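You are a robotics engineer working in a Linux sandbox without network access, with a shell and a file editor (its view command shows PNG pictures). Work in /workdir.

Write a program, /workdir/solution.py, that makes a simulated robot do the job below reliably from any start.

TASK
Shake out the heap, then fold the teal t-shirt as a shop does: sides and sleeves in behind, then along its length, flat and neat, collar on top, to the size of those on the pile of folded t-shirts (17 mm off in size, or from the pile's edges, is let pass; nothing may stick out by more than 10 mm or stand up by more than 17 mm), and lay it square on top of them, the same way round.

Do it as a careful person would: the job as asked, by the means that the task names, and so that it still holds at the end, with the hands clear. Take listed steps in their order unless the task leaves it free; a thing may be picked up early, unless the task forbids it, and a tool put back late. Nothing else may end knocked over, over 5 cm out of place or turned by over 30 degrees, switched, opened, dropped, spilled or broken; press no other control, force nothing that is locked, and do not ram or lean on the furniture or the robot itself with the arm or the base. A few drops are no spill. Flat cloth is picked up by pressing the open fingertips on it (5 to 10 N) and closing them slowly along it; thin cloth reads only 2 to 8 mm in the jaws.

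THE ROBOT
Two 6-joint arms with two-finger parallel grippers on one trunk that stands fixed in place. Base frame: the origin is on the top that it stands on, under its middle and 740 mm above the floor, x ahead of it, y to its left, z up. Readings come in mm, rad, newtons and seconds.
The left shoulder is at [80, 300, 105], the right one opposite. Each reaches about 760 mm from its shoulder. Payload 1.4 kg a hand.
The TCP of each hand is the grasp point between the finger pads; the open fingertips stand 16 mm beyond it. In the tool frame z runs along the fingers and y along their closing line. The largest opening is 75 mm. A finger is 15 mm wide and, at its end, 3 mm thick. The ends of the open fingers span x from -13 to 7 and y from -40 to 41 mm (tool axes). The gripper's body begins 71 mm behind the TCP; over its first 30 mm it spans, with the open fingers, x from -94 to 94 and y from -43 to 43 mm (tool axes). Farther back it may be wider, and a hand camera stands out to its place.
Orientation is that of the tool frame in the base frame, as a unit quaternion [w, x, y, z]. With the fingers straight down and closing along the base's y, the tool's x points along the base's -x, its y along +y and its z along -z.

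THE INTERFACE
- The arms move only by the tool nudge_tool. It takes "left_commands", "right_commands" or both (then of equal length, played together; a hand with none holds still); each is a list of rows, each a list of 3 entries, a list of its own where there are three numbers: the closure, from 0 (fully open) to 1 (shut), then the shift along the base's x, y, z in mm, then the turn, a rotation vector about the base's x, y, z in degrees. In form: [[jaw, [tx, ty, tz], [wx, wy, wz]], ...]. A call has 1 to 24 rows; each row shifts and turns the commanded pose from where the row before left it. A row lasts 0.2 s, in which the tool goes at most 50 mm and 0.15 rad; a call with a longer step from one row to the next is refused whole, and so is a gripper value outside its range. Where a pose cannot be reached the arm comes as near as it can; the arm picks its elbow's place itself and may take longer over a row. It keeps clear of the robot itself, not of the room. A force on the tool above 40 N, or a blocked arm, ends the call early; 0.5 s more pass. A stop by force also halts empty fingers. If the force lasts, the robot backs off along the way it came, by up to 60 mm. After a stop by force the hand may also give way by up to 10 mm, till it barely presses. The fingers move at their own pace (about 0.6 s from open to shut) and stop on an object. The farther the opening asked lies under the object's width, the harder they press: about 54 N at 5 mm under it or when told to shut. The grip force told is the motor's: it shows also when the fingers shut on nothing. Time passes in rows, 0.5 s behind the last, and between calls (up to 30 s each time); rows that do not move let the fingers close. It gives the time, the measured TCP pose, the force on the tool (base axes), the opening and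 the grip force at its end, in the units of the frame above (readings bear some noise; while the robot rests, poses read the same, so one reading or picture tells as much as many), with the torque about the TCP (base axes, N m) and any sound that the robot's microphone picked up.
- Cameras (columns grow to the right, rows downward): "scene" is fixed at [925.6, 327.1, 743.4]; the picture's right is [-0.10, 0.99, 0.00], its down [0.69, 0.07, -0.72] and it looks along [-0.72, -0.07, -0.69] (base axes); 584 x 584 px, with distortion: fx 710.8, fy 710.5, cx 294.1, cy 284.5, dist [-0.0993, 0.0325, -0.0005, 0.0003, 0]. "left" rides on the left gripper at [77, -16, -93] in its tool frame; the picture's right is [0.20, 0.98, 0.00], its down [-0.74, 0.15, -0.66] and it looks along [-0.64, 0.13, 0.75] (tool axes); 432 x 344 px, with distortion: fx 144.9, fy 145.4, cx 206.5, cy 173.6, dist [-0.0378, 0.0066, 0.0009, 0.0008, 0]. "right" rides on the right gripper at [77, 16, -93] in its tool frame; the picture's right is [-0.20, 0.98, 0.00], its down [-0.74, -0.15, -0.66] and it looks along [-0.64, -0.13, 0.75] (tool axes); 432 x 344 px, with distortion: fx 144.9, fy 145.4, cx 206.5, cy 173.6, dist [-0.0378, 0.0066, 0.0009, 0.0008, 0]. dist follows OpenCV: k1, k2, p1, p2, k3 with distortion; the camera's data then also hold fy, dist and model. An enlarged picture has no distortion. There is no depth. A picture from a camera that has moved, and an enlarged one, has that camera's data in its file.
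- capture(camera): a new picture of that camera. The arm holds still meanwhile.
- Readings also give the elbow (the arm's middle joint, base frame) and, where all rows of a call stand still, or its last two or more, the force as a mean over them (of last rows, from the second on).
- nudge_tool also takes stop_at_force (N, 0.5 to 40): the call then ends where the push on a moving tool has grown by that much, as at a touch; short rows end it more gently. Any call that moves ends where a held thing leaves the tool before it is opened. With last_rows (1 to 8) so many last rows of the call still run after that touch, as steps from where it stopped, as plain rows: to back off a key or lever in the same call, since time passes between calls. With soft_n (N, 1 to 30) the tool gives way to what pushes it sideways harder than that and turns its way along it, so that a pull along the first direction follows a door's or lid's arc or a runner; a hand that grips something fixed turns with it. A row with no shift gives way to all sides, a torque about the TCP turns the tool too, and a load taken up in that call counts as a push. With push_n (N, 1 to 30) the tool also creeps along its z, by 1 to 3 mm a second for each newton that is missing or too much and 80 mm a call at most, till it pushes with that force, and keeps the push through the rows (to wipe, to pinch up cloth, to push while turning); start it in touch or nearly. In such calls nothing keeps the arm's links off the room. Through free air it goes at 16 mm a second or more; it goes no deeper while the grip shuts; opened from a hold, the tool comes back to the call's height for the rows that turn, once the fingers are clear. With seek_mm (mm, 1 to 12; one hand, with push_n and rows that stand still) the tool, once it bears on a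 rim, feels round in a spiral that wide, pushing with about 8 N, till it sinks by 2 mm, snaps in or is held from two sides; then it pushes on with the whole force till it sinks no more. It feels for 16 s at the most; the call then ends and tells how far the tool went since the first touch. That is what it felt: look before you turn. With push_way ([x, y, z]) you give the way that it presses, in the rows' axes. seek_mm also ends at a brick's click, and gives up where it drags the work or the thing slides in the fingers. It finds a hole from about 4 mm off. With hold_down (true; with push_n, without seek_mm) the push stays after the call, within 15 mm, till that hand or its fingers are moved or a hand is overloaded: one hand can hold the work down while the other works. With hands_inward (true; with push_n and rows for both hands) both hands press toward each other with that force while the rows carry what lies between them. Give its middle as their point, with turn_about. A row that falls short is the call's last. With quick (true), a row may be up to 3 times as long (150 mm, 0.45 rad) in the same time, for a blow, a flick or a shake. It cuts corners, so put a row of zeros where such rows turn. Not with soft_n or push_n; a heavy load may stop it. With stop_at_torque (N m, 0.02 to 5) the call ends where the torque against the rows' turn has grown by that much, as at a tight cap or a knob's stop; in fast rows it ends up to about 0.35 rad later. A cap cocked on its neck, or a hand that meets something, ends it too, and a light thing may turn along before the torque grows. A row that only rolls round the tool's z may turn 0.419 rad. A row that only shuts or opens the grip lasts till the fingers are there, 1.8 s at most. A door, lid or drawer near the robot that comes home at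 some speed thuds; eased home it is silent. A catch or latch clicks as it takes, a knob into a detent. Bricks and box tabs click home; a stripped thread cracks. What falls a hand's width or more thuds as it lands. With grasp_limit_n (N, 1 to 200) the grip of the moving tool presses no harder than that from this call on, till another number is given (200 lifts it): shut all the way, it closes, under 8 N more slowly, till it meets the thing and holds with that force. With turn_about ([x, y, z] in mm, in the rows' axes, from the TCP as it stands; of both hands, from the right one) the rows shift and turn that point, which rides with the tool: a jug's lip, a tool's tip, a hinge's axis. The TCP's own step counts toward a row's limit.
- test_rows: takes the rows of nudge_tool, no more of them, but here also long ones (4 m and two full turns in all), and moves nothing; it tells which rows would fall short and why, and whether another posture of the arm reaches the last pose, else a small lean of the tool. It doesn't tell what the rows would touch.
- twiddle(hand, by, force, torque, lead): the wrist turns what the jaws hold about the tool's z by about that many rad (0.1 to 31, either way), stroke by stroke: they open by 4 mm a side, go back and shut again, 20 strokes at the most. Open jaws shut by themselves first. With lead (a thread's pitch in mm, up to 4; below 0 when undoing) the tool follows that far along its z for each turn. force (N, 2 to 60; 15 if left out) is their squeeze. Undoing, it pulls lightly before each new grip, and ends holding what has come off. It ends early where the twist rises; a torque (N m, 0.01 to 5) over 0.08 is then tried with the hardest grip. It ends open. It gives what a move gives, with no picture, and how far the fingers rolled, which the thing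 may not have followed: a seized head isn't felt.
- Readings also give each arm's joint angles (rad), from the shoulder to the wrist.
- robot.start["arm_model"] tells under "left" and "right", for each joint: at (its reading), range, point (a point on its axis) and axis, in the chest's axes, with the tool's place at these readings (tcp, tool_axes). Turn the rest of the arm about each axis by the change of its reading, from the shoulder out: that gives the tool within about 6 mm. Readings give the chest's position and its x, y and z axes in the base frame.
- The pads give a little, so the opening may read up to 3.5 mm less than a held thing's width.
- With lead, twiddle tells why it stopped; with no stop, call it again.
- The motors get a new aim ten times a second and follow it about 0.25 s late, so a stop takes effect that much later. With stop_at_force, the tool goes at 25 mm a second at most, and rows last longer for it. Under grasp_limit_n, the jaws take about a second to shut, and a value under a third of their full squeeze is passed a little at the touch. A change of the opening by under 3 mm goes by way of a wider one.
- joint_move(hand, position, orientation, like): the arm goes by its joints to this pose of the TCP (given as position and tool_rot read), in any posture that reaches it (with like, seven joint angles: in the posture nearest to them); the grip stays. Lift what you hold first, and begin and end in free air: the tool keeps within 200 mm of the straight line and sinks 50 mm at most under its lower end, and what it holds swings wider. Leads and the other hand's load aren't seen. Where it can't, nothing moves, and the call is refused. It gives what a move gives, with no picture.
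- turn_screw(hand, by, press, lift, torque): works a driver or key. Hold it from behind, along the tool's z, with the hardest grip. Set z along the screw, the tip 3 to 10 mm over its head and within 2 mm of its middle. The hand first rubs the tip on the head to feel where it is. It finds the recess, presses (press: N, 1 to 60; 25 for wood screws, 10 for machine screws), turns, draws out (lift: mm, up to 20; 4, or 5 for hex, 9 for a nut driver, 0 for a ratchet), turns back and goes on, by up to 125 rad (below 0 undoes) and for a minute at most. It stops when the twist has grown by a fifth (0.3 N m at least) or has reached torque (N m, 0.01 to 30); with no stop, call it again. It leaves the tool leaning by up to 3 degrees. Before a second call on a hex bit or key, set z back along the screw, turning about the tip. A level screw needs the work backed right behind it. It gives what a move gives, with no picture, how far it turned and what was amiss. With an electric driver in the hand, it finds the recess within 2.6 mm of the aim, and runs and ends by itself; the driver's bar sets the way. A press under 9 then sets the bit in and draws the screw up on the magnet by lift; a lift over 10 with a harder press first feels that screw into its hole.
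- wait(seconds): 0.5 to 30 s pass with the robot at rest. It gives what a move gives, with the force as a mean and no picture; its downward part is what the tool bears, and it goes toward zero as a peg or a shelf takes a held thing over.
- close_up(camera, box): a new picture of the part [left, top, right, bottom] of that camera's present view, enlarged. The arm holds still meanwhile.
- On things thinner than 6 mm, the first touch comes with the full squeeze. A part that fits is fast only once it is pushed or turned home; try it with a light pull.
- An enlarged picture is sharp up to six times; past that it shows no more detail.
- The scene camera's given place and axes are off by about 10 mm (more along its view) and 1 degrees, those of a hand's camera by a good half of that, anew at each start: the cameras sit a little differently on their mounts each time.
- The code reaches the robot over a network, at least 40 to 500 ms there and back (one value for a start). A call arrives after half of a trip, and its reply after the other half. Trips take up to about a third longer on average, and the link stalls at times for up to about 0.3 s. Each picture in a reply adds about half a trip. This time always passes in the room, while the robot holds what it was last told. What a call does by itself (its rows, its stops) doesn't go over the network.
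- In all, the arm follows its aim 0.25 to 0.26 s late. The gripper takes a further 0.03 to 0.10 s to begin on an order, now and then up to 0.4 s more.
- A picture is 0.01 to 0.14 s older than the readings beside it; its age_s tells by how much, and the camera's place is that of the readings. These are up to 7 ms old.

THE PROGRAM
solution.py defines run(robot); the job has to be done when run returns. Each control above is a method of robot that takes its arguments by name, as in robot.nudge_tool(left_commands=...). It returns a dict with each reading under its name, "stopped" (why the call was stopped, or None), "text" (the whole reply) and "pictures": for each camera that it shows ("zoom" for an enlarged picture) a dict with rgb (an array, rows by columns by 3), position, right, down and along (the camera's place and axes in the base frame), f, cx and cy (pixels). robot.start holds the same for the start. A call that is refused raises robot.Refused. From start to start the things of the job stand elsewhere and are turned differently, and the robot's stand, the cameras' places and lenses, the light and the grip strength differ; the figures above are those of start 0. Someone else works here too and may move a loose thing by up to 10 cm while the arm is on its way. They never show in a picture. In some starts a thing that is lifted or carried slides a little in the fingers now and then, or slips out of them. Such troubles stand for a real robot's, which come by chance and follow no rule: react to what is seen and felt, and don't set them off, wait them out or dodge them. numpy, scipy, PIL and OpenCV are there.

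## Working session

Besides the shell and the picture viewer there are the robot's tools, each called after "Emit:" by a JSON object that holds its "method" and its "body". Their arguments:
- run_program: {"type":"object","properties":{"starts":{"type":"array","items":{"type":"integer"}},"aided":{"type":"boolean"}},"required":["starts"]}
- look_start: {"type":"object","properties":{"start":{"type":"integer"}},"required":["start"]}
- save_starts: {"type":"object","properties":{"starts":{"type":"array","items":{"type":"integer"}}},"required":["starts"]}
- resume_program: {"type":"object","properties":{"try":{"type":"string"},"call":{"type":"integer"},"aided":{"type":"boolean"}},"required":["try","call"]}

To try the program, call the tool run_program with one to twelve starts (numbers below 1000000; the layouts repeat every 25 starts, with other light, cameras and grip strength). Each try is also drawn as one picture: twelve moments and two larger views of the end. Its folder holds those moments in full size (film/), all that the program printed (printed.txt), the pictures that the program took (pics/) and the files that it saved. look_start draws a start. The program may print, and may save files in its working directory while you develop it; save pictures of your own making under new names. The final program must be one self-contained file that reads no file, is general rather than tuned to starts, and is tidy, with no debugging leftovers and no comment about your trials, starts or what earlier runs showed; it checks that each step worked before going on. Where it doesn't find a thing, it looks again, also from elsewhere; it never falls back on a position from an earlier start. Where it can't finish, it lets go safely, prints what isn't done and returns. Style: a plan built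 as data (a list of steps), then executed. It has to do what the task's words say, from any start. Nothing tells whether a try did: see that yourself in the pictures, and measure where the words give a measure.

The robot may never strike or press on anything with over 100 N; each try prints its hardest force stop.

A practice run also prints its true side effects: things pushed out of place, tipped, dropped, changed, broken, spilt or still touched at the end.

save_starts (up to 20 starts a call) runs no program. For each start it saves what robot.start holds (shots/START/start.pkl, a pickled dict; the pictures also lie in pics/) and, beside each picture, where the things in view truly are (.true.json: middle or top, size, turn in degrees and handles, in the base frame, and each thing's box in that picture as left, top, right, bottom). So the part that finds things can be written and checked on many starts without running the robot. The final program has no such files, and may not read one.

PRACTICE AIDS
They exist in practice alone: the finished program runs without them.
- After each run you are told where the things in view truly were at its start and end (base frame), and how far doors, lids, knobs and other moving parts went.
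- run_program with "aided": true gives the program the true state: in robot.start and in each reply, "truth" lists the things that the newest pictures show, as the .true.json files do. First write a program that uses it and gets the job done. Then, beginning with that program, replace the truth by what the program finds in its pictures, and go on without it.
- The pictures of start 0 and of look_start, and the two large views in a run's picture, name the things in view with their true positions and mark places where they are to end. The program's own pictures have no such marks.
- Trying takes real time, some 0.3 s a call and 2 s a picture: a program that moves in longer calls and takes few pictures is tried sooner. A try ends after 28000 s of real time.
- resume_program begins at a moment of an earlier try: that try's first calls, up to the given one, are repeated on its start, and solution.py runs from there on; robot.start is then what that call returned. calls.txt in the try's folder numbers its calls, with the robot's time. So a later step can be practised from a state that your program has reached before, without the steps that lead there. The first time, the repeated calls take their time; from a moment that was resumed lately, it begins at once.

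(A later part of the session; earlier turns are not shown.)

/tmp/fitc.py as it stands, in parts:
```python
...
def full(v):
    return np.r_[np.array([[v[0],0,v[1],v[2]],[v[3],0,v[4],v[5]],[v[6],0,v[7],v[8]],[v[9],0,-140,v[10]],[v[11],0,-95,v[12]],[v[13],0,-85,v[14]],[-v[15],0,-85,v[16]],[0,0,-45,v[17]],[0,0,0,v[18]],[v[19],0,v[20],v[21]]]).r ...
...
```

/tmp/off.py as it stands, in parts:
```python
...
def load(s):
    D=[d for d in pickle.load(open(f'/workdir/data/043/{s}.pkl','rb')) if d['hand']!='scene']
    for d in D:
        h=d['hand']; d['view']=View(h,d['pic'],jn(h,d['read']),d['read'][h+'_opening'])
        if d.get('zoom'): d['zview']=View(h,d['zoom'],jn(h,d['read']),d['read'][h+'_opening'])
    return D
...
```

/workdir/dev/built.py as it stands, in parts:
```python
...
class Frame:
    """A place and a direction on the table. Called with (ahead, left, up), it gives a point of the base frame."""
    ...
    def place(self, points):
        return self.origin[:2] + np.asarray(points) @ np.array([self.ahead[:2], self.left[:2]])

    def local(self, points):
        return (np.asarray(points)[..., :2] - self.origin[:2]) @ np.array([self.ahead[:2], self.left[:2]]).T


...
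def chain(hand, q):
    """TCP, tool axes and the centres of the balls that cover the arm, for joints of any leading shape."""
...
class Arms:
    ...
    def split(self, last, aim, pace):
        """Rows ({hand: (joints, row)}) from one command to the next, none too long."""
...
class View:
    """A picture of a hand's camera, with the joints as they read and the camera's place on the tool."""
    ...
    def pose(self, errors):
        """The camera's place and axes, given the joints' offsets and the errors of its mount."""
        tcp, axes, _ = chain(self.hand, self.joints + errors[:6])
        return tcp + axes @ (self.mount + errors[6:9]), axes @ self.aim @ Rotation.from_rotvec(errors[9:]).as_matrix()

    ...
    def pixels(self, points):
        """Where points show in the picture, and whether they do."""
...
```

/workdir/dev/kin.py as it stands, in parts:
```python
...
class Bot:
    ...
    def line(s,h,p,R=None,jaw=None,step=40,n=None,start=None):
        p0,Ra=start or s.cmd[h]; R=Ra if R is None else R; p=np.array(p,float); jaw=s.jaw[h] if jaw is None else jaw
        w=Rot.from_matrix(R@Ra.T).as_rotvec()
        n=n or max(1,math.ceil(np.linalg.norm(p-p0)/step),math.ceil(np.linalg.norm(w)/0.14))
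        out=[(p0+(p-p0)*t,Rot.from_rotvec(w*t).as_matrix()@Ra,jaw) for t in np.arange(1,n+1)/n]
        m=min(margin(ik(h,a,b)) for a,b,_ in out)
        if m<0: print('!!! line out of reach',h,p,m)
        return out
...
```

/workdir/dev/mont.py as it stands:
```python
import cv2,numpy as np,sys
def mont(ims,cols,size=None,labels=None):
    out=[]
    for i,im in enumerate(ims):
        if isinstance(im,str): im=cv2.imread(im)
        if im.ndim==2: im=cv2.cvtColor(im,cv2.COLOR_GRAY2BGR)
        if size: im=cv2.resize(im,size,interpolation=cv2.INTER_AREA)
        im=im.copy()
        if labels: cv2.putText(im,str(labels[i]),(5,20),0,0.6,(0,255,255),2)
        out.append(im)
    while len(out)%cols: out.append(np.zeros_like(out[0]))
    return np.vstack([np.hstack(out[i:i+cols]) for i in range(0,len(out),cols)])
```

```bash
cd /workdir/dev; cut -c1-250 /workdir/runs/047_start8/log.txt; ls /workdir/runs/047_start8 /workdir/runs/047_start8/pics | tail -50; cat see.py
```

```text
pile [ 273.32853283 -169.16297659    0.        ] 134.0025004156613 216.6170959864395 174.75410530330225 24
  overlook.travel t=259.5 r10 | l 366,291,407 e -1,0,-2 F 1,1,2 op 0.1 | r 289,-101,412 e -4,-1,3 F 0,0,-2 op 0.0 gap 293  
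  overlook.travel t=264.1 r7 | l 340,417,411 e -4,-2,1 F 1,-1,1 op 0.1 | r 265,-71,411 e 0,0,2 F 0,0,1 op 0.0 gap 330  
  overlook.travel t=268.5 r7 | l 370,297,405 e 3,-4,-5 F -1,0,0 op 0.1 | r 290,-97,409 e -2,0,0 F 1,1,2 op 0.0 gap 300  
SEEN k001 area 73488 mid 412,211 sun 415,299 ('[[[376,5,2],[494,36,2],[379,352,1],[407,333,5]],[399,425,2]]', 0.52, 29.0)
  strip 412,204 91 421 182 sun 95,-3
  overlook.travel t=274.0 r9 | l 250,60,412 e -3,0,3 F 0,1,0 op 0.1 | r 355,-210,407 e 2,-1,-2 F 1,0,3 op 0.0 gap 219  
  stance 348 ['l yaw 22 tilt 33 lean -1', 'r yaw -3 tilt 50 lean 1']
  pinch.travel t=283.2 r16 | l 251,61,411 e -4,1,1 F 0,0,3 op 74.9 | r 368,152,159 e 54,-33,27 F -1,1,1 op 74.8 gap 35  
  pinch.travel t=287.6 r6 | l 506,186,128 e -5,-3,-5 F 0,0,1 op 74.9 | r 312,188,133 e -3,3,0 F -1,1,1 op 74.8 gap 23  
  fold_onto_pile.pinch t=290.4 r5 | l 485,191,35 e -2,2,0 F 0,-1,0 op 74.9 | r 338,187,32 e 0,0,-2 F -1,-4,-1 op 74.8 gap 23  
  pinch.press t=292.6 r11 | l 481,188,-2 e -6,-1,-8 F 0,-1,8 op 74.8 | r 338,188,7 e 0,1,0 F -2,3,12 op 74.7 gap 25  
  pinch.shut t=295.8 r32 | l 479,198,-2 e -8,9,-8 F -1,1,10 op 5.1 | r 338,190,7 e 1,3,1 F -1,-1,9 op 7.4 gap 21  
  pinch.shut t=296.8 r10 | l 479,198,-2 e -8,9,-8 F -1,0,11 op 5.1 | r 338,190,7 e 1,3,1 F 0,-1,8 op 7.4 gap 21  
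  carry.carry t=302.9 r55 | l 371,91,254 e 1,-7,-5 F 1,-2,2 op 4.7 | r 234,39,261 e 3,-3,-1 F 1,2,2 op 6.8 gap 23  
  carry.carry t=305.6 r24 | l 230,-18,254 e -6,2,-4 F -1,0,-2 op 4.7 | r 124,-122,262 e -2,5,4 F 2,1,-2 op 6.8 gap 28  
     gl002 [[[157,-138,88],[233,-59,134],[192,-61,84],[176,-82,103]],[156,-68,43]] 0.11 288.0
  carry.carry t=311.8 r47 | l 382,-183,64 e -7,-6,11 F -1,-1,0 op 4.7 | r 281,-276,56 e 4,7,1 F 0,1,4 op 6.8 gap 16  
    ['l yaw 65 tilt -19 lean -8', 'r yaw 25 tilt 12 lean -29']
     gl003 [[[203,-190,46],[325,-130,50],[244,-132,48],[230,-140,48]],[198,-89,43]] 0.3 104.0
  release.grip t=313.3 r13 | l 393,-180,62 e 4,-3,9 F -4,3,0 op 38.0 | r 286,-286,59 e 9,-3,4 F 0,1,5 op 37.5 gap 20  
  fold_onto_pile.release t=315.6 r16 | l 425,-215,140 e 5,-5,-1 F 0,1,-1 op 38.0 | r 315,-317,150 e 6,-1,6 F 0,0,0 op 37.8 gap 32  
  overlook.travel t=321.2 r6 | l 300,67,361 e 48,7,-48 F 0,-1,2 op 0.0 | r 356,-213,363 e 1,-1,-2 F -1,0,-3 op 0.0 gap 157  
  overlook.travel t=322.8 r1 | l 253,66,412 e 0,5,3 F 1,1,-2 op 0.0 | r 356,-211,409 e 2,0,0 F -1,1,-2 op 0.0 gap 221  
SEEN k004 area 47288 mid 280,-184 sun 280,-200 ('[[[204,-195,46],[324,-130,51],[243,-135,47],[230,-146,46]],[199,-101,43]]', 0.33, 75.0)
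RESULT -145,-105 112,119 pile 218 177 24
     gl005 [[[204,-195,46],[324,-130,51],[243,-135,47],[230,-146,46]],[199,-101,43]] 0.33 75.0
     [[[204,-195,46],[324,-130,51],[243,-135,47],[230,-146,46]],[199,-101,43],[[427,-200,64],[292,-25,52],[141,-195,47],[316,-315,63]]] 0.33 75.0
157_zoom.json
157_zoom.png
162_left.json
162_left.png
163_right.json
163_right.png
165_left.json
165_left.png
166_right.json
166_right.png
169_left.json
169_left.png
170_right.json
170_right.png
171_zoom.json
171_zoom.png
172_zoom.json
172_zoom.png
173_left.json
173_left.png
175_left.json
175_left.png
176_right.json
176_right.png
177_zoom.json
177_zoom.png
178_zoom.json
178_zoom.png
182_left.json
182_left.png
183_right.json
183_right.png
191_scene.json
191_scene.png
193_scene.json
193_scene.png
198_left.json
198_left.png
199_right.json
199_right.png
200_zoom.json
200_zoom.png
201_zoom.json
201_zoom.png
202_left.json
202_left.png
203_scene.json
203_scene.png
204_zoom.json
204_zoom.png
import sys,glob; sys.path.insert(0,'/workdir/dev')
from mont import *
import os
run=sys.argv[1]
d=sorted(glob.glob('/workdir/runs/%s*'%run))[-1] if run!='last' else sorted(glob.glob('/workdir/runs/*'))[-1]
pat=sys.argv[2] if len(sys.argv)>2 else '*'
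cols=int(sys.argv[3]) if len(sys.argv)>3 else 3
H=int(sys.argv[4]) if len(sys.argv)>4 else 450
fs=[f for p in pat.split(',') for f in sorted(glob.glob(d+'/pics/'+p+'.png')+glob.glob(d+'/'+p+'.png')+glob.glob(d+'/'+p+'.jpg')) if '/000_' not in f and 'film.png' not in f]
if len(sys.argv)>5:
    a,b=sys.argv[5].split(':'); fs=fs[int(a) if a else None:int(b) if b else None]
ims=[]
for f in fs:
    im=cv2.imread(f); k=H/max(im.shape[:2]); im=cv2.resize(im,None,fx=k,fy=k,interpolation=cv2.INTER_AREA if k<1 else cv2.INTER_CUBIC); ims.append(im)
h=max(i.shape[0] for i in ims); w=max(i.shape[1] for i in ims)
ims=[cv2.copyMakeBorder(i,0,h-i.shape[0],0,w-i.shape[1],0) for i in ims]
cv2.imwrite('/workdir/dev/m1.png',mont(ims,cols,None,[os.path.basename(f)[:-4] for f in fs])); print(d,len(fs))
```

```bash
cd /workdir/dev; python see.py last 'gl*,top004,200_zoom,201_zoom,204_zoom' 3 620
```

```text
/workdir/runs/047_start8 7
```

View /workdir/dev/m1.png

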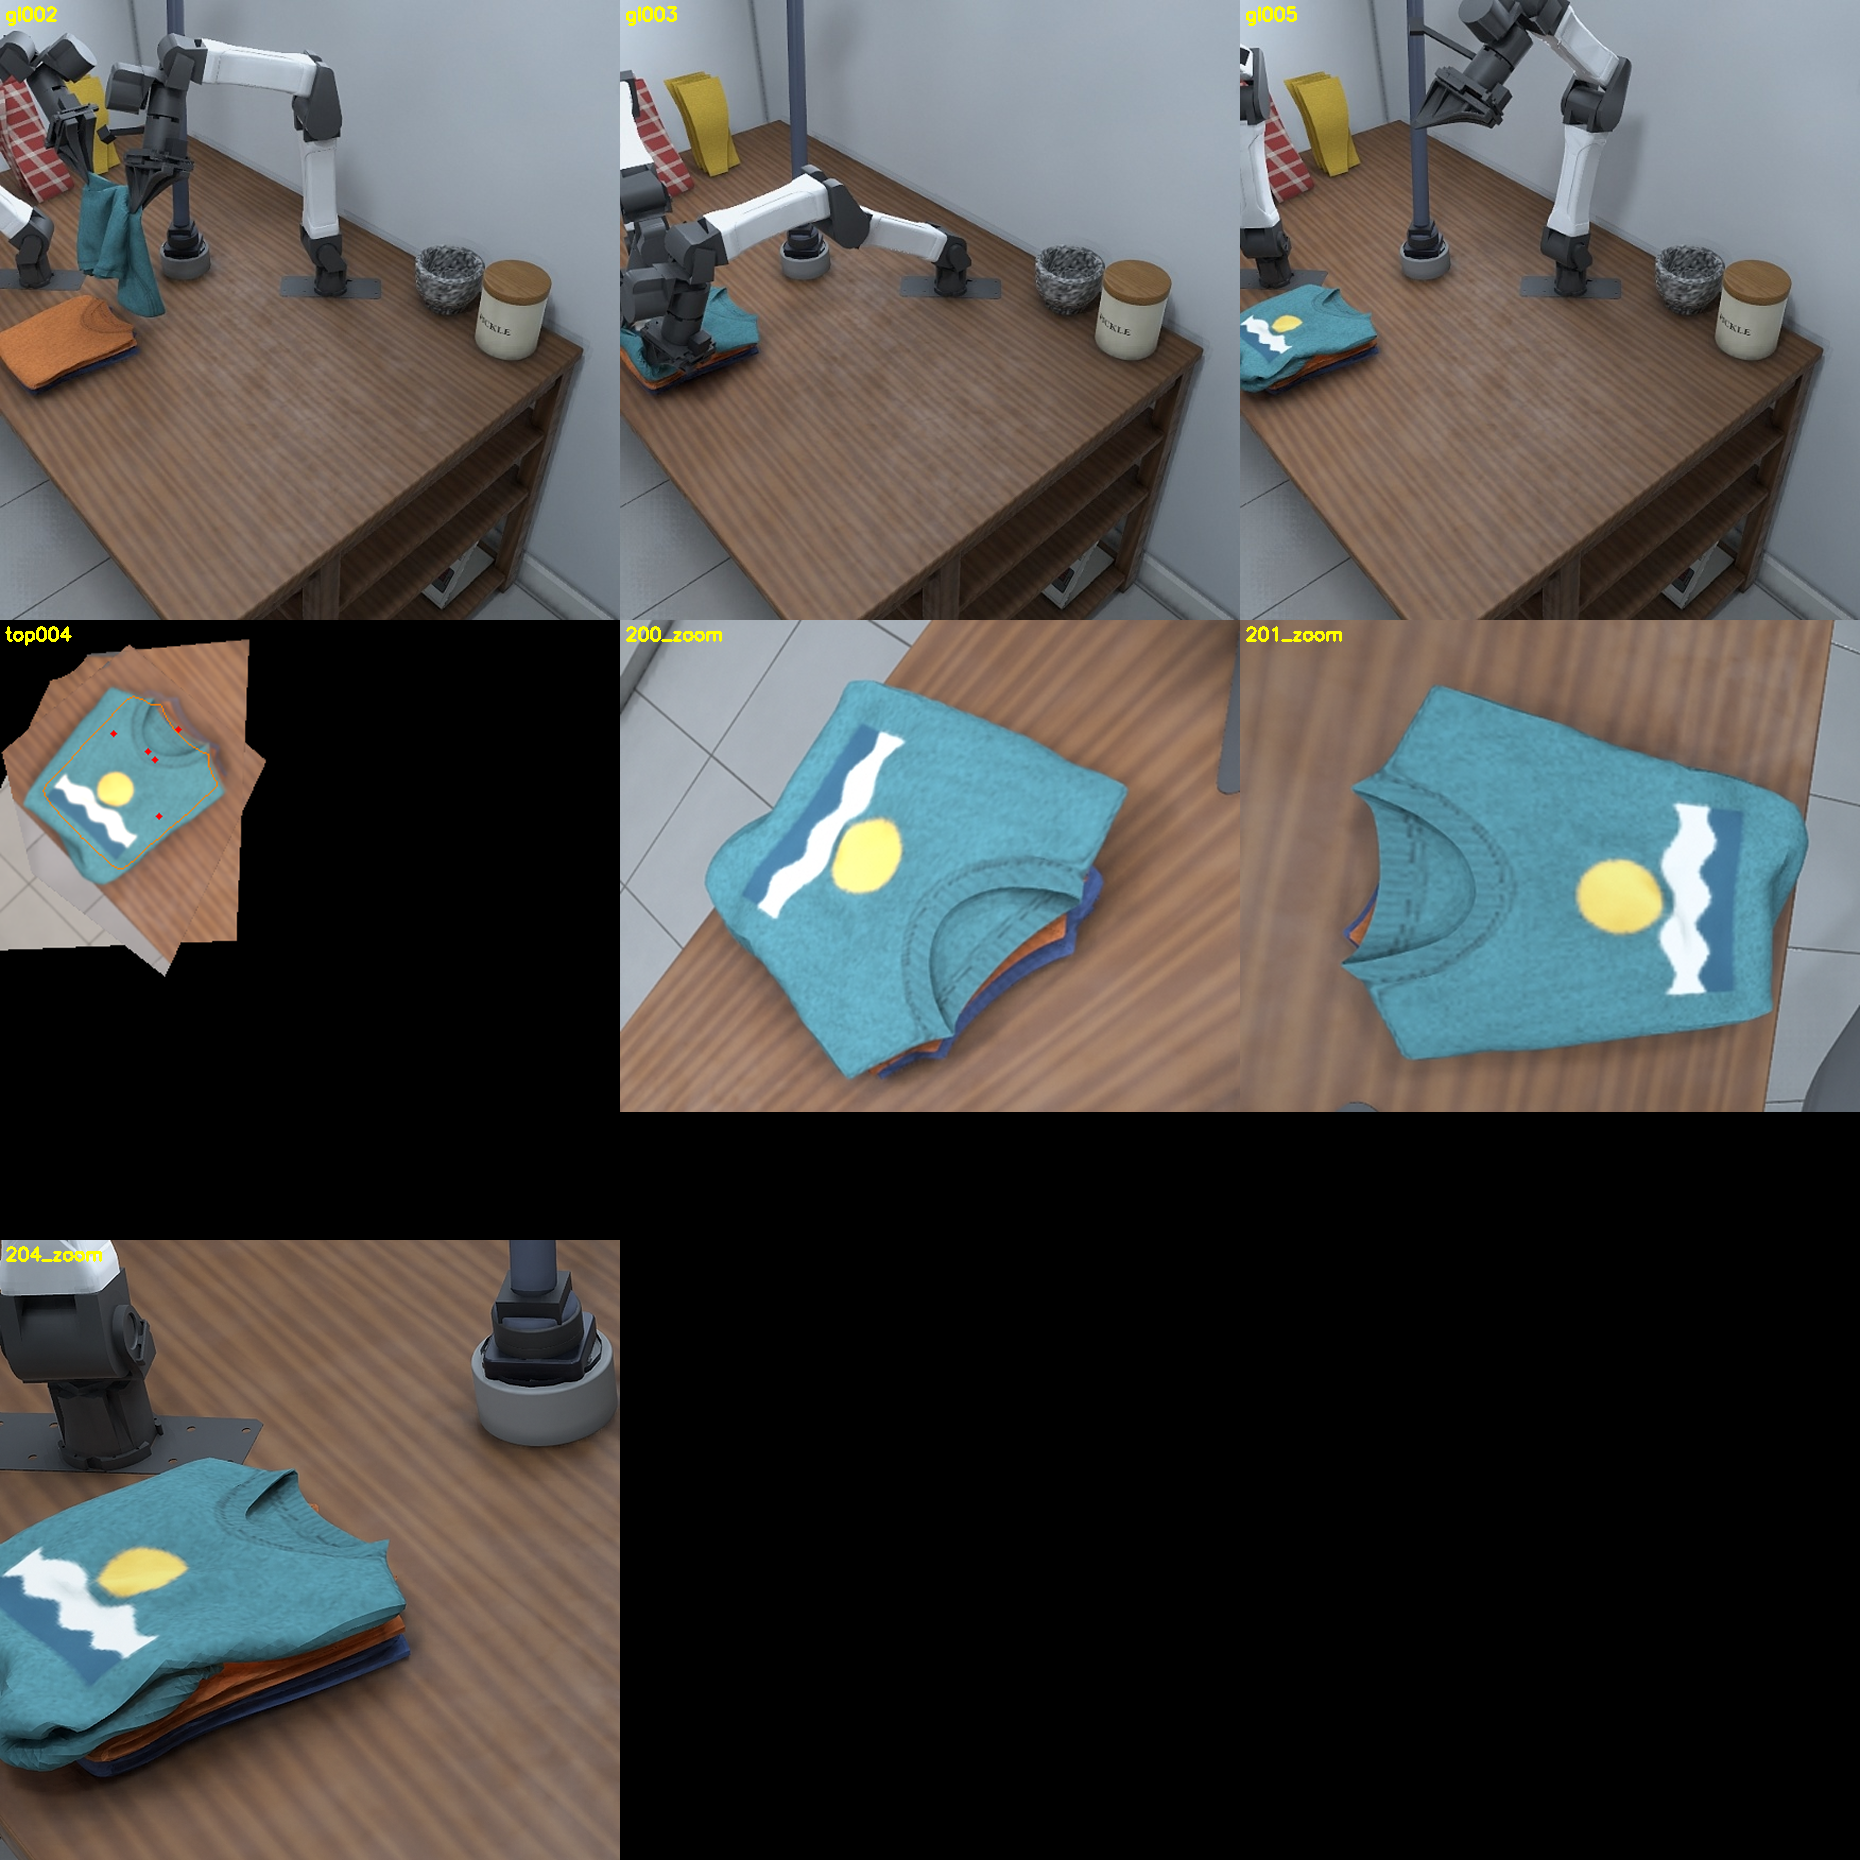

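```bash
cd /workdir/dev; python - <<'E'
import sys,pickle; sys.path.insert(0,'/workdir/dev')
from built import *
from mont import mont
def views_of(f):
    d=pickle.load(open(f,'rb')); V=[]
    for x in d['views']:
        v=View.__new__(View); v.__dict__=x; V.append(v)
    return d,V
def top(v,z,F,size=280,k=1.6):
    g=(np.mgrid[-size*k:size*k,-size*.7*k:size*.7*k]/k).transpose(1,2,0)*[-1,-1]; P=np.dstack([F.place(g),np.full(g.shape[:2],z)])
    px,seen=v.pixels(P); im=cv2.remap(v.rgb,px,None,cv2.INTER_CUBIC)[...,::-1].copy()
    for a in range(-250,251,50): cv2.line(im,(0,int((size-a)*k)),(12,int((size-a)*k)),(0,255,255)); cv2.putText(im,str(a),(14,int((size-a)*k)+4),0,.4,(0,255,255))
    for b in(-91,91): cv2.line(im,(int((size*.7-b)*k),0),(int((size*.7-b)*k),2000),(255,255,255))
    return im
d,V=views_of('/workdir/runs/047_start8/k001_cloth.pkl'); ims=[top(v,6,Frame((412,204),91)) for v in V[:2]]
S=Frame((412,204),91); L=S.local(d['outline']); print(L.min(0),L.max(0))
d,V=views_of('/workdir/runs/047_start8/k004_cloth.pkl'); ims+=[top(v,55,Frame((276,-163),134)) for v in V[:2]]
cv2.imwrite('m1.png',mont(ims,4))
E
```

```text
[-212.85045275  -99.44095521] [211.30451993  93.78637552]
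```

View /workdir/dev/m1.png

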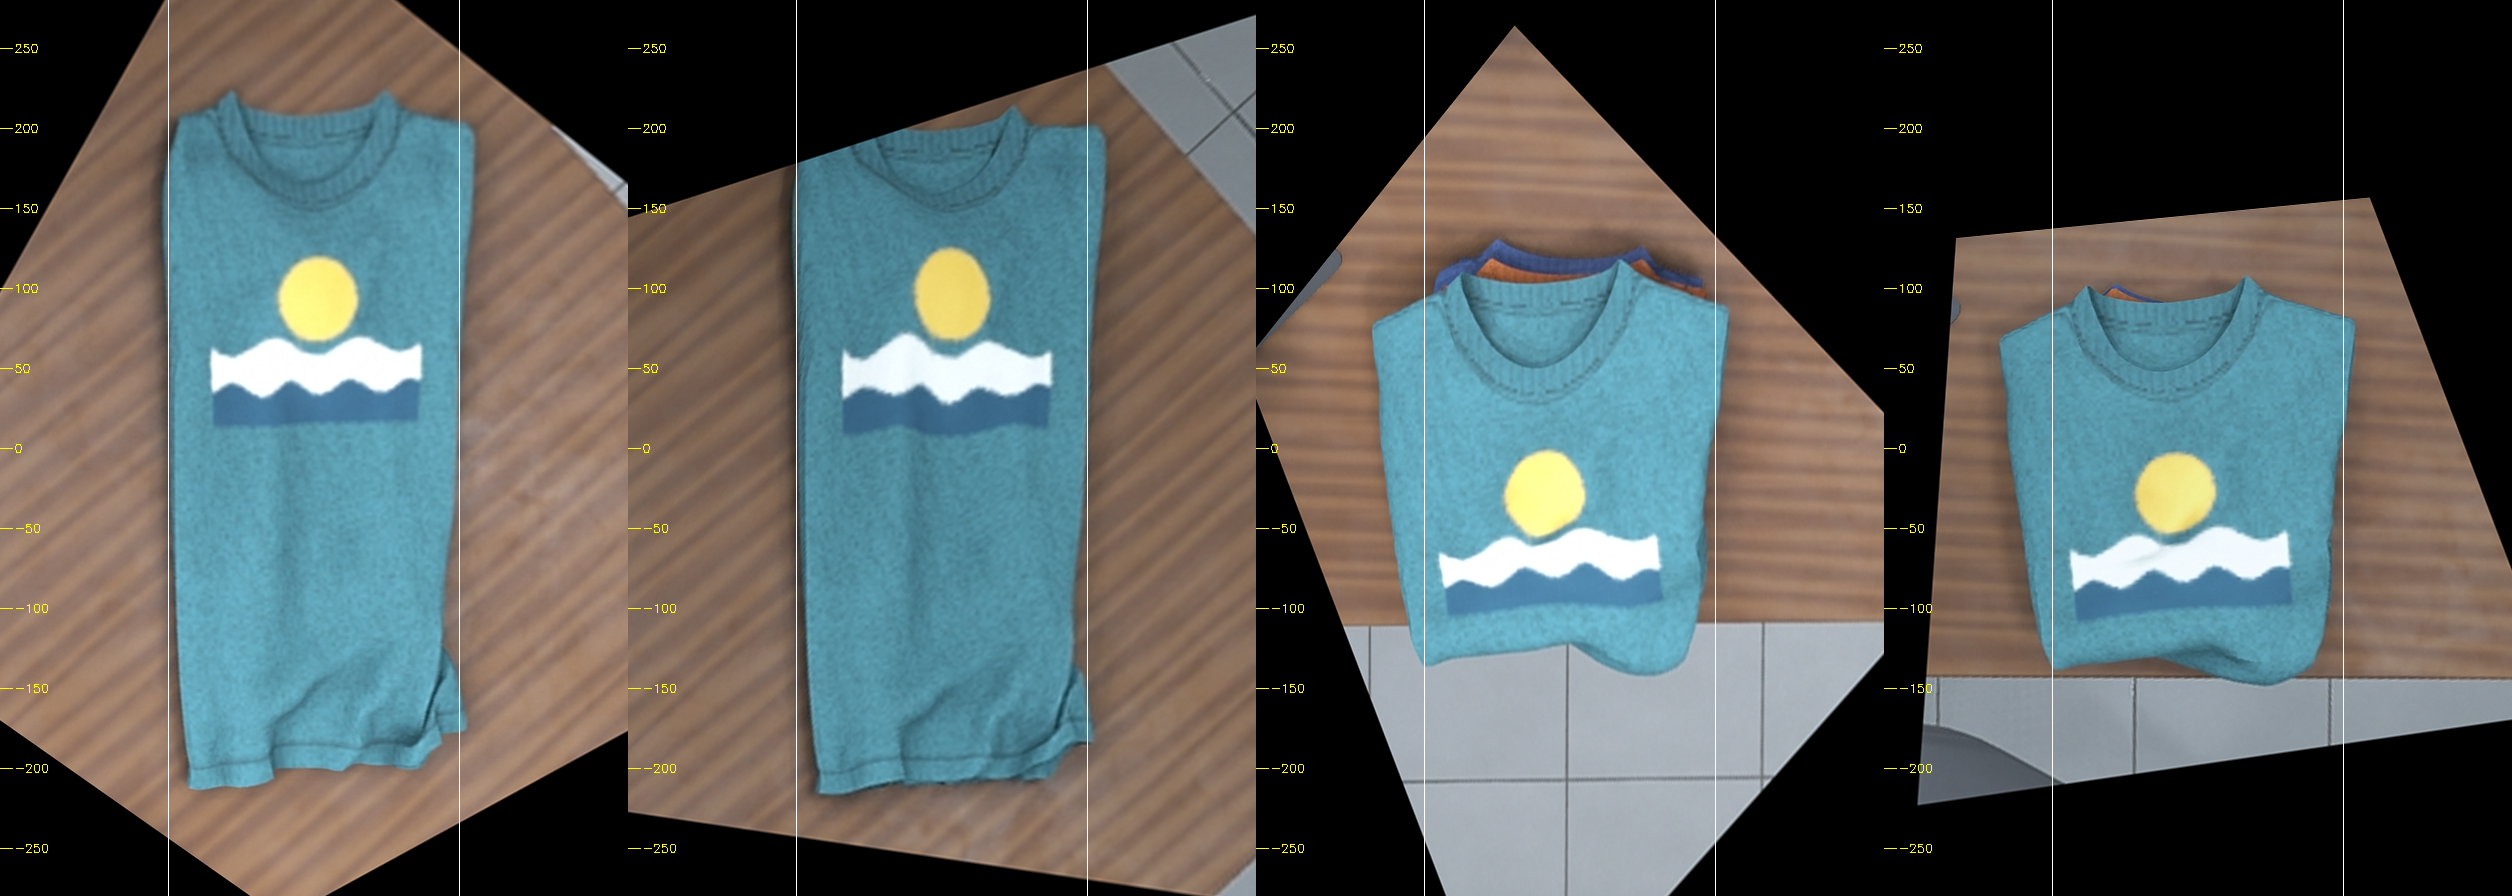

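```bash
cd /workdir/dev; python - <<'E'
import pickle,json,glob
for k in('k001_cloth','k004_cloth','k005_glance'):
    print(pickle.load(open(f'/workdir/runs/047_start8/{k}.pkl','rb'))['truth'])
for s in (8,3,24):
  for f in sorted(glob.glob(f'/workdir/shots/{s}/pics/*.true.json')):
    for t in json.load(open(f)) if isinstance(json.load(open(f)),list) else json.load(open(f)).get('things',[]):
        if 'folded' in t['name']: print(s,f[-20:],t)
E
ls /workdir/shots/8/pics; head -c 1500 /workdir/shots/8/pics/*scene.true.json
```

```text
{'name': 'teal t-shirt', 'centre': [411.0, 232.0, 8.0], 'corners': [[515.0, 37.0, 8.0], [502.0, 418.0, 13.0], [317.0, 415.0, 17.0], [341.0, -3.0, 13.0]], 'top_z': 29.0, 'own_corners': [[376.0, 5.0, 2.0], [494.0, 36.0, 2.0], [379.0, 352.0, 1.0], [407.0, 333.0, 5.0]], 'lies_open': 0.52, 'neck': [399.0, 425.0, 2.0]}
{'name': 'teal t-shirt', 'centre': [300.0, -189.0, 54.0], 'corners': [[427.0, -200.0, 64.0], [292.0, -25.0, 52.0], [141.0, -195.0, 47.0], [316.0, -315.0, 63.0]], 'top_z': 75.0, 'own_corners': [[204.0, -195.0, 46.0], [324.0, -130.0, 51.0], [243.0, -135.0, 47.0], [230.0, -146.0, 46.0]], 'lies_open': 0.33, 'neck': [199.0, -101.0, 43.0]}
{'name': 'teal t-shirt', 'centre': [300.0, -189.0, 54.0], 'corners': [[427.0, -200.0, 64.0], [292.0, -25.0, 52.0], [141.0, -195.0, 47.0], [316.0, -315.0, 63.0]], 'top_z': 75.0, 'own_corners': [[204.0, -195.0, 46.0], [324.0, -130.0, 51.0], [243.0, -135.0, 47.0], [230.0, -146.0, 46.0]], 'lies_open': 0.33, 'neck': [199.0, -101.0, 43.0]}
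8 s/000_left.true.json {'name': 'folded orange t-shirt', 'centre': [278.0, -161.0, 31.0], 'size': [189.0, 229.0, 21.0], 'yaw': 44.0, 'tilt': 0, 'foot_top_z': [21.0, 42.0]}
8 s/000_left.true.json {'name': 'folded blue t-shirt', 'centre': [270.0, -155.0, 10.0], 'size': [189.0, 229.0, 21.0], 'yaw': 42.0, 'tilt': 0, 'foot_top_z': [-2.0, 22.0]}
8 /000_right.true.json {'name': 'folded orange t-shirt', 'centre': [278.0, -161.0, 31.0], 'size': [189.0, 229.0, 21.0], 'yaw': 44.0, 'tilt': 0, 'foot_top_z': [21.0, 42.0], 'box': [198, -9, 437, 128]}
8 /000_right.true.json {'name': 'folded blue t-shirt', 'centre': [270.0, -155.0, 10.0], 'size': [189.0, 229.0, 21.0], 'yaw': 42.0, 'tilt': 0, 'foot_top_z': [-2.0, 22.0], 'box': [197, -8, 208, 15]}
8 /000_scene.true.json {'name': 'folded orange t-shirt', 'centre': [278.0, -161.0, 31.0], 'size': [189.0, 229.0, 21.0], 'yaw': 44.0, 'tilt': 0, 'foot_top_z': [21.0, 42.0], 'box': [-7, 278, 129, 367]}
8 /000_scene.true.json {'name': 'folded blue t-shirt', 'centre': [270.0, -155.0, 10.0], 'size': [189.0, 229.0, 21.0], 'yaw': 42.0, 'tilt': 0, 'foot_top_z': [-2.0, 22.0], 'box': [10, 289, 131, 373]}
3 s/000_left.true.json {'name': 'folded orange t-shirt', 'centre': [255.0, -192.0, 31.0], 'size': [189.0, 229.0, 21.0], 'yaw': 42.0, 'tilt': 0, 'foot_top_z': [21.0, 42.0]}
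3 s/000_left.true.json {'name': 'folded blue t-shirt', 'centre': [248.0, -185.0, 10.0], 'size': [189.0, 229.0, 21.0], 'yaw': 39.0, 'tilt': 0, 'foot_top_z': [-2.0, 22.0]}
3 /000_right.true.json {'name': 'folded orange t-shirt', 'centre': [255.0, -192.0, 31.0], 'size': [189.0, 229.0, 21.0], 'yaw': 42.0, 'tilt': 0, 'foot_top_z': [21.0, 42.0], 'box': [164, -8, 420, 113]}
3 /000_right.true.json {'name': 'folded blue t-shirt', 'centre': [248.0, -185.0, 10.0], 'size': [189.0, 229.0, 21.0], 'yaw': 39.0, 'tilt': 0, 'foot_top_z': [-2.0, 22.0]}
3 /000_scene.true.json {'name': 'folded orange t-shirt', 'centre': [255.0, -192.0, 31.0], 'size': [189.0, 229.0, 21.0], 'yaw': 42.0, 'tilt': 0, 'foot_top_z': [21.0, 42.0], 'box': [104, 143, 236, 208]}
3 /000_scene.true.json {'name': 'folded blue t-shirt', 'centre': [248.0, -185.0, 10.0], 'size': [189.0, 229.0, 21.0], 'yaw': 39.0, 'tilt': 0, 'foot_top_z': [-2.0, 22.0], 'box': [110, 203, 161, 217]}
24 s/000_left.true.json {'name': 'folded orange t-shirt', 'centre': [244.0, 195.0, 31.0], 'size': [189.0, 229.0, 21.0], 'yaw': -83.0, 'tilt': 0, 'foot_top_z': [21.0, 42.0], 'box': [3, -7, 239, 72]}
24 s/000_left.true.json {'name': 'folded blue t-shirt', 'centre': [256.0, 205.0, 10.0], 'size': [189.0, 229.0, 21.0], 'yaw': -86.0, 'tilt': 0, 'foot_top_z': [-2.0, 22.0], 'box': [91, -7, 241, 75]}
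24 /000_right.true.json {'name': 'folded orange t-shirt', 'centre': [244.0, 195.0, 31.0], 'size': [189.0, 229.0, 21.0], 'yaw': -83.0, 'tilt': 0, 'foot_top_z': [21.0, 42.0]}
24 /000_right.true.json {'name': 'folded blue t-shirt', 'centre': [256.0, 205.0, 10.0], 'size': [189.0, 229.0, 21.0], 'yaw': -86.0, 'tilt': 0, 'foot_top_z': [-2.0, 22.0]}
24 /000_scene.true.json {'name': 'folded orange t-shirt', 'centre': [244.0, 195.0, 31.0], 'size': [189.0, 229.0, 21.0], 'yaw': -83.0, 'tilt': 0, 'foot_top_z': [21.0, 42.0], 'box': [60, 318, 210, 437]}
24 /000_scene.true.json {'name': 'folded blue t-shirt', 'centre': [256.0, 205.0, 10.0], 'size': [189.0, 229.0, 21.0], 'yaw': -86.0, 'tilt': 0, 'foot_top_z': [-2.0, 22.0], 'box': [58, 337, 210, 444]}
000_left.json
000_left.png
000_left.true.json
000_right.json
000_right.png
000_right.true.json
000_scene.json
000_scene.png
000_scene.true.json
{"time_s": 0.0, "things": [{"name": "teal t-shirt", "centre": [490.0, 146.0, 32.0], "corners": [[528.0, 45.0, 2.0], [510.0, 266.0, 4.0], [454.0, 253.0, 4.0], [440.0, 29.0, 8.0]], "top_z": 111.0, "own_corners": [[430.0, 198.0, 1.0], [488.0, 154.0, 1.0], [455.0, 42.0, 1.0], [505.0, 239.0, 1.0]], "lies_open": 0.2, "neck": [533.0, 71.0, 5.0], "box": [137, 366, 281, 460]}, {"name": "folded orange t-shirt", "centre": [278.0, -161.0, 31.0], "size": [189.0, 229.0, 21.0], "yaw": 44.0, "tilt": 0, "foot_top_z": [21.0, 42.0], "box": [-7, 278, 129, 367]}, {"name": "folded blue t-shirt", "centre": [270.0, -155.0, 10.0], "size": [189.0, 229.0, 21.0], "yaw": 42.0, "tilt": 0, "foot_top_z": [-2.0, 22.0], "box": [10, 289, 131, 373]}, {"name": "lid", "centre": [212.0, 622.0, 126.0], "size": [115.0, 115.0, 27.0], "yaw": 45.0, "tilt": 0, "foot_top_z": [112.0, 140.0], "box": [454, 245, 520, 288]}, {"name": "pickle crock",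 "centre": [212.0, 622.0, 61.0], "size": [111.0, 111.0, 122.0], "yaw": 45.0, "tilt": 0, "foot_top_z": [0.0, 122.0], "box": [447, 269, 515, 340]}, {"name": "stone mortar", "centre": [99.0, 523.0, 45.0], "size": [130.0, 127.0, 90.0], "yaw": 45.0, "tilt": 0, "foot_top_z": [0.0, 90.0], "box": [391, 230, 457, 296]}]}
```

```bash
cd /workdir/dev; cat > vw.py <<'E'
import sys,pickle,glob,json; sys.path.insert(0,'/workdir/dev')
from built import *
from mont import mont
def views_of(f):
    d=pickle.load(open(f,'rb')); V=[]
    for x in d['views']:
        v=View.__new__(View); v.__dict__=x; V.append(v)
    return d,V
def top(v,z,F,size=280,k=1.6,box=None,asp=.7):
    g=(np.mgrid[-size*k:size*k,-size*asp*k:size*asp*k]/k).transpose(1,2,0)*[-1,-1]; P=np.dstack([F.place(g),np.full(g.shape[:2],z)])
    px,seen=v.pixels(P); im=cv2.remap(v.rgb,px,None,cv2.INTER_CUBIC)[...,::-1].copy()
    for a in range(-250,251,50): cv2.line(im,(0,int((size-a)*k)),(12,int((size-a)*k)),(0,255,255)); cv2.putText(im,str(a),(14,int((size-a)*k)+4),0,.4,(0,255,255))
    if box: cv2.rectangle(im,(int((size*asp-box[1]/2)*k),int((size-box[0]/2)*k)),(int((size*asp+box[1]/2)*k),int((size+box[0]/2)*k)),(255,255,255))
    return im
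E
python -W ignore - <<'E'
import sys; sys.path.insert(0,'/workdir/dev'); sys.path.insert(0,'/tmp')
from vw import *
import os
d,V=views_of('/workdir/runs/047_start8/k004_cloth.pkl')
errors=pickle.load(open('/workdir/data/cal_023_126.pkl','rb'))[0]
# the zooms of the pile were taken from the same postures
ims=[]
import PIL.Image as I
for n,v in zip((177,178),V):
    j=json.load(open(f'/workdir/runs/047_start8/pics/{n}_zoom.json')); print({k:(np.round(x,2).tolist() if not isinstance(x,str) else x) for k,x in j.items() if not isinstance(x,dict)})
    pic=dict(j); pic['rgb']=np.array(I.open(f'/workdir/runs/047_start8/pics/{n}_zoom.png').convert('RGB'))
    # joints from the given camera pose
    from scipy.optimize import least_squares
    A=np.array([pic['right'],pic['down'],pic['along']]).T
    def f(q):
        t,R,_=chain(v.hand,q); return np.r_[t+R@v.mount-pic['position'],300*Rotation.from_matrix(R@v.aim@A.T).as_rotvec()]
    q=least_squares(f,v.joints).x; w=View(v.hand,pic,q,0); w.position,w.axes=w.pose(errors[v.hand])
    for z in(30,40): ims.append(top(w,z,Frame((278,-161),134),150,2.6,(229,189),.85))
cv2.imwrite('/workdir/dev/m1.png',mont(ims,2))
E
```

```text
{'position': [177.6, 67.7, 526.8], 'right': [-0.84, -0.08, -0.54], 'down': [-0.12, 0.99, 0.04], 'along': [0.53, 0.1, -0.84], 'f': 475.0, 'cx': -14.1, 'cy': 436.6, 'age_s': 0.04}
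{'position': [295.7, -168.3, 537.1], 'right': [0.66, -0.55, 0.51], 'down': [-0.64, -0.77, -0.02], 'along': [0.41, -0.31, -0.86], 'f': 484.9, 'cx': 581.6, 'cy': 211.3, 'age_s': 0.05}
```

View /workdir/dev/m1.png

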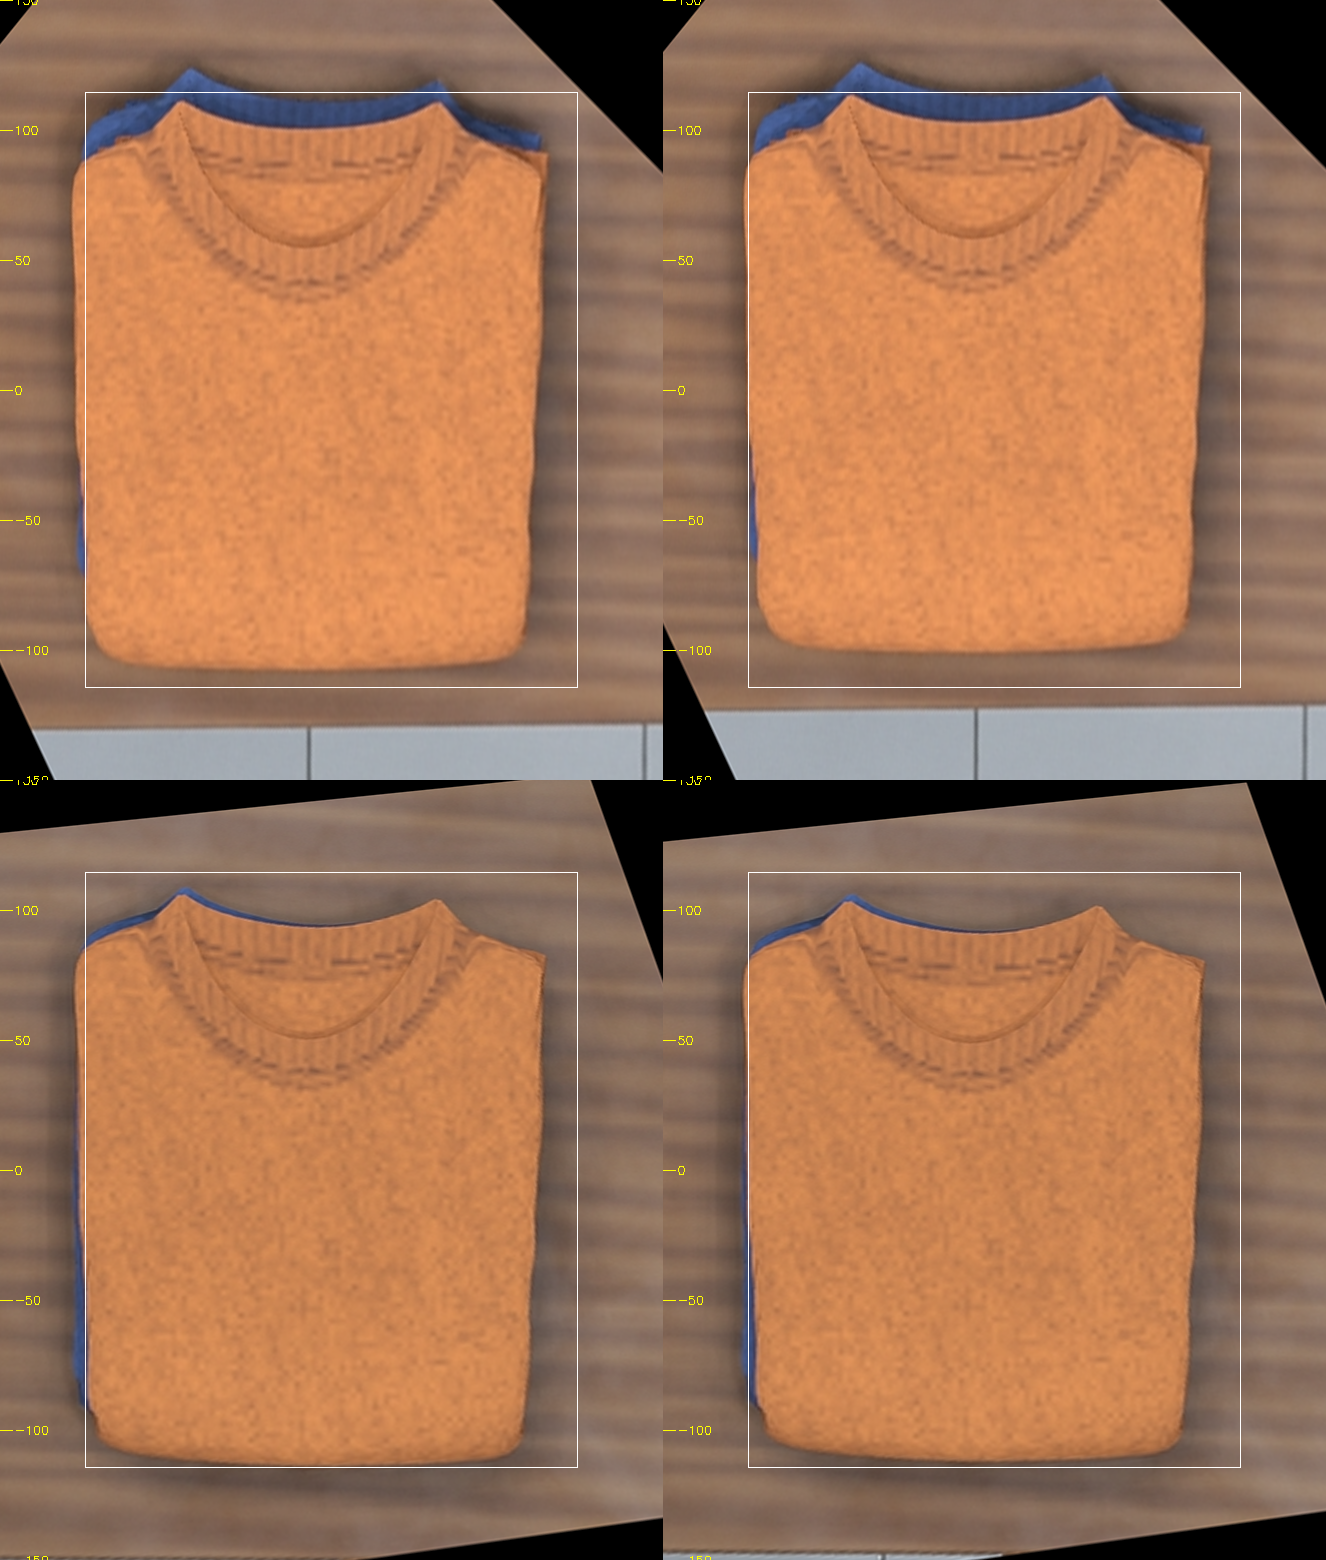

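```bash
cd /workdir/runs; for d in 0[0-4]*; do echo -n "$d:$(ls $d/film 2>/dev/null | wc -l)/$(ls $d/pics 2>/dev/null | wc -l) "; done; echo; cd /workdir/dev; python - <<'E'
import sys,glob,os; sys.path.insert(0,'.')
from mont import *
fs=[f for f in sorted(glob.glob('/workdir/runs/0[0-4]*_start8/film.png')) if 7<int(f.split('/')[3][:3])<46]
print(len(fs), cv2.imread(fs[0]).shape if fs else None)
E
```

```text
004_start8:0/0 005_start8:0/0 006_start1:0/0 006_start12:0/0 006_start24:0/0 006_start8:0/0 007_start8:0/0 008_start8:0/0 009_start8:0/0 010_start8:0/0 011_start8:0/0 012_start8:0/0 013_start8:0/0 014_start8:0/0 015_start8:0/0 016_start12:0/0 016_start8:0/0 017_start12:0/0 017_start8:0/0 018_start8:0/0 019_start8:0/0 020_start8:0/0 021_start8:0/0 022_start8:0/0 023_start8:0/0 024_start8:0/0 025_start8:0/0 026_start8:0/0 027_start8:0/0 028_start8:0/0 029_start8:0/0 030_start8:0/0 031_start8:0/0 032_start8:0/0 033_start8:0/0 034_start8:0/0 035_start8:0/0 036_start8:0/0 037_start8:0/0 038_start8:0/0 039_start8:12/12 040_start8:12/12 041_start1:12/6 041_start12:12/6 041_start8:12/6 042_start8:12/22 043_start0:12/68 043_start1:12/68 043_start10:12/96 043_start12:12/68 043_start17:12/68 043_start20:12/68 043_start21:12/68 043_start24:12/44 043_start3:12/68 043_start4:12/68 043_start6:12/68 043_start7:12/68 044_start8:12/56 045_start8:12/50 046_start12:12/6 046_start8:12/6 047_start8:12/50 
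37 (1000, 1280, 3)
```

```bash
cd /workdir/dev; python - <<'E'
import sys,glob,os; sys.path.insert(0,'.')
from mont import *
fs=[f for f in sorted(glob.glob('/workdir/runs/0[0-4]*_start8/film.png')) if 7<int(f.split('/')[3][:3])<42]
ims=[]
for f in fs:
    im=cv2.imread(f); ims.append(im)
cv2.imwrite('m2.png',ims[14])
cv2.imwrite('m1.png',mont([im[540:,:640] for im in ims],6,(400,288),[f.split('/')[3][:3] for f in fs]))
E
ls /workdir/runs/023_start8 /workdir/runs/030_start8
```

```text
/workdir/runs/023_start8:
calls.txt
film.png
log.pkl
log.txt
printed.txt
solution.py

/workdir/runs/030_start8:
calls.txt
film.png
log.txt
printed.txt
solution.py
```

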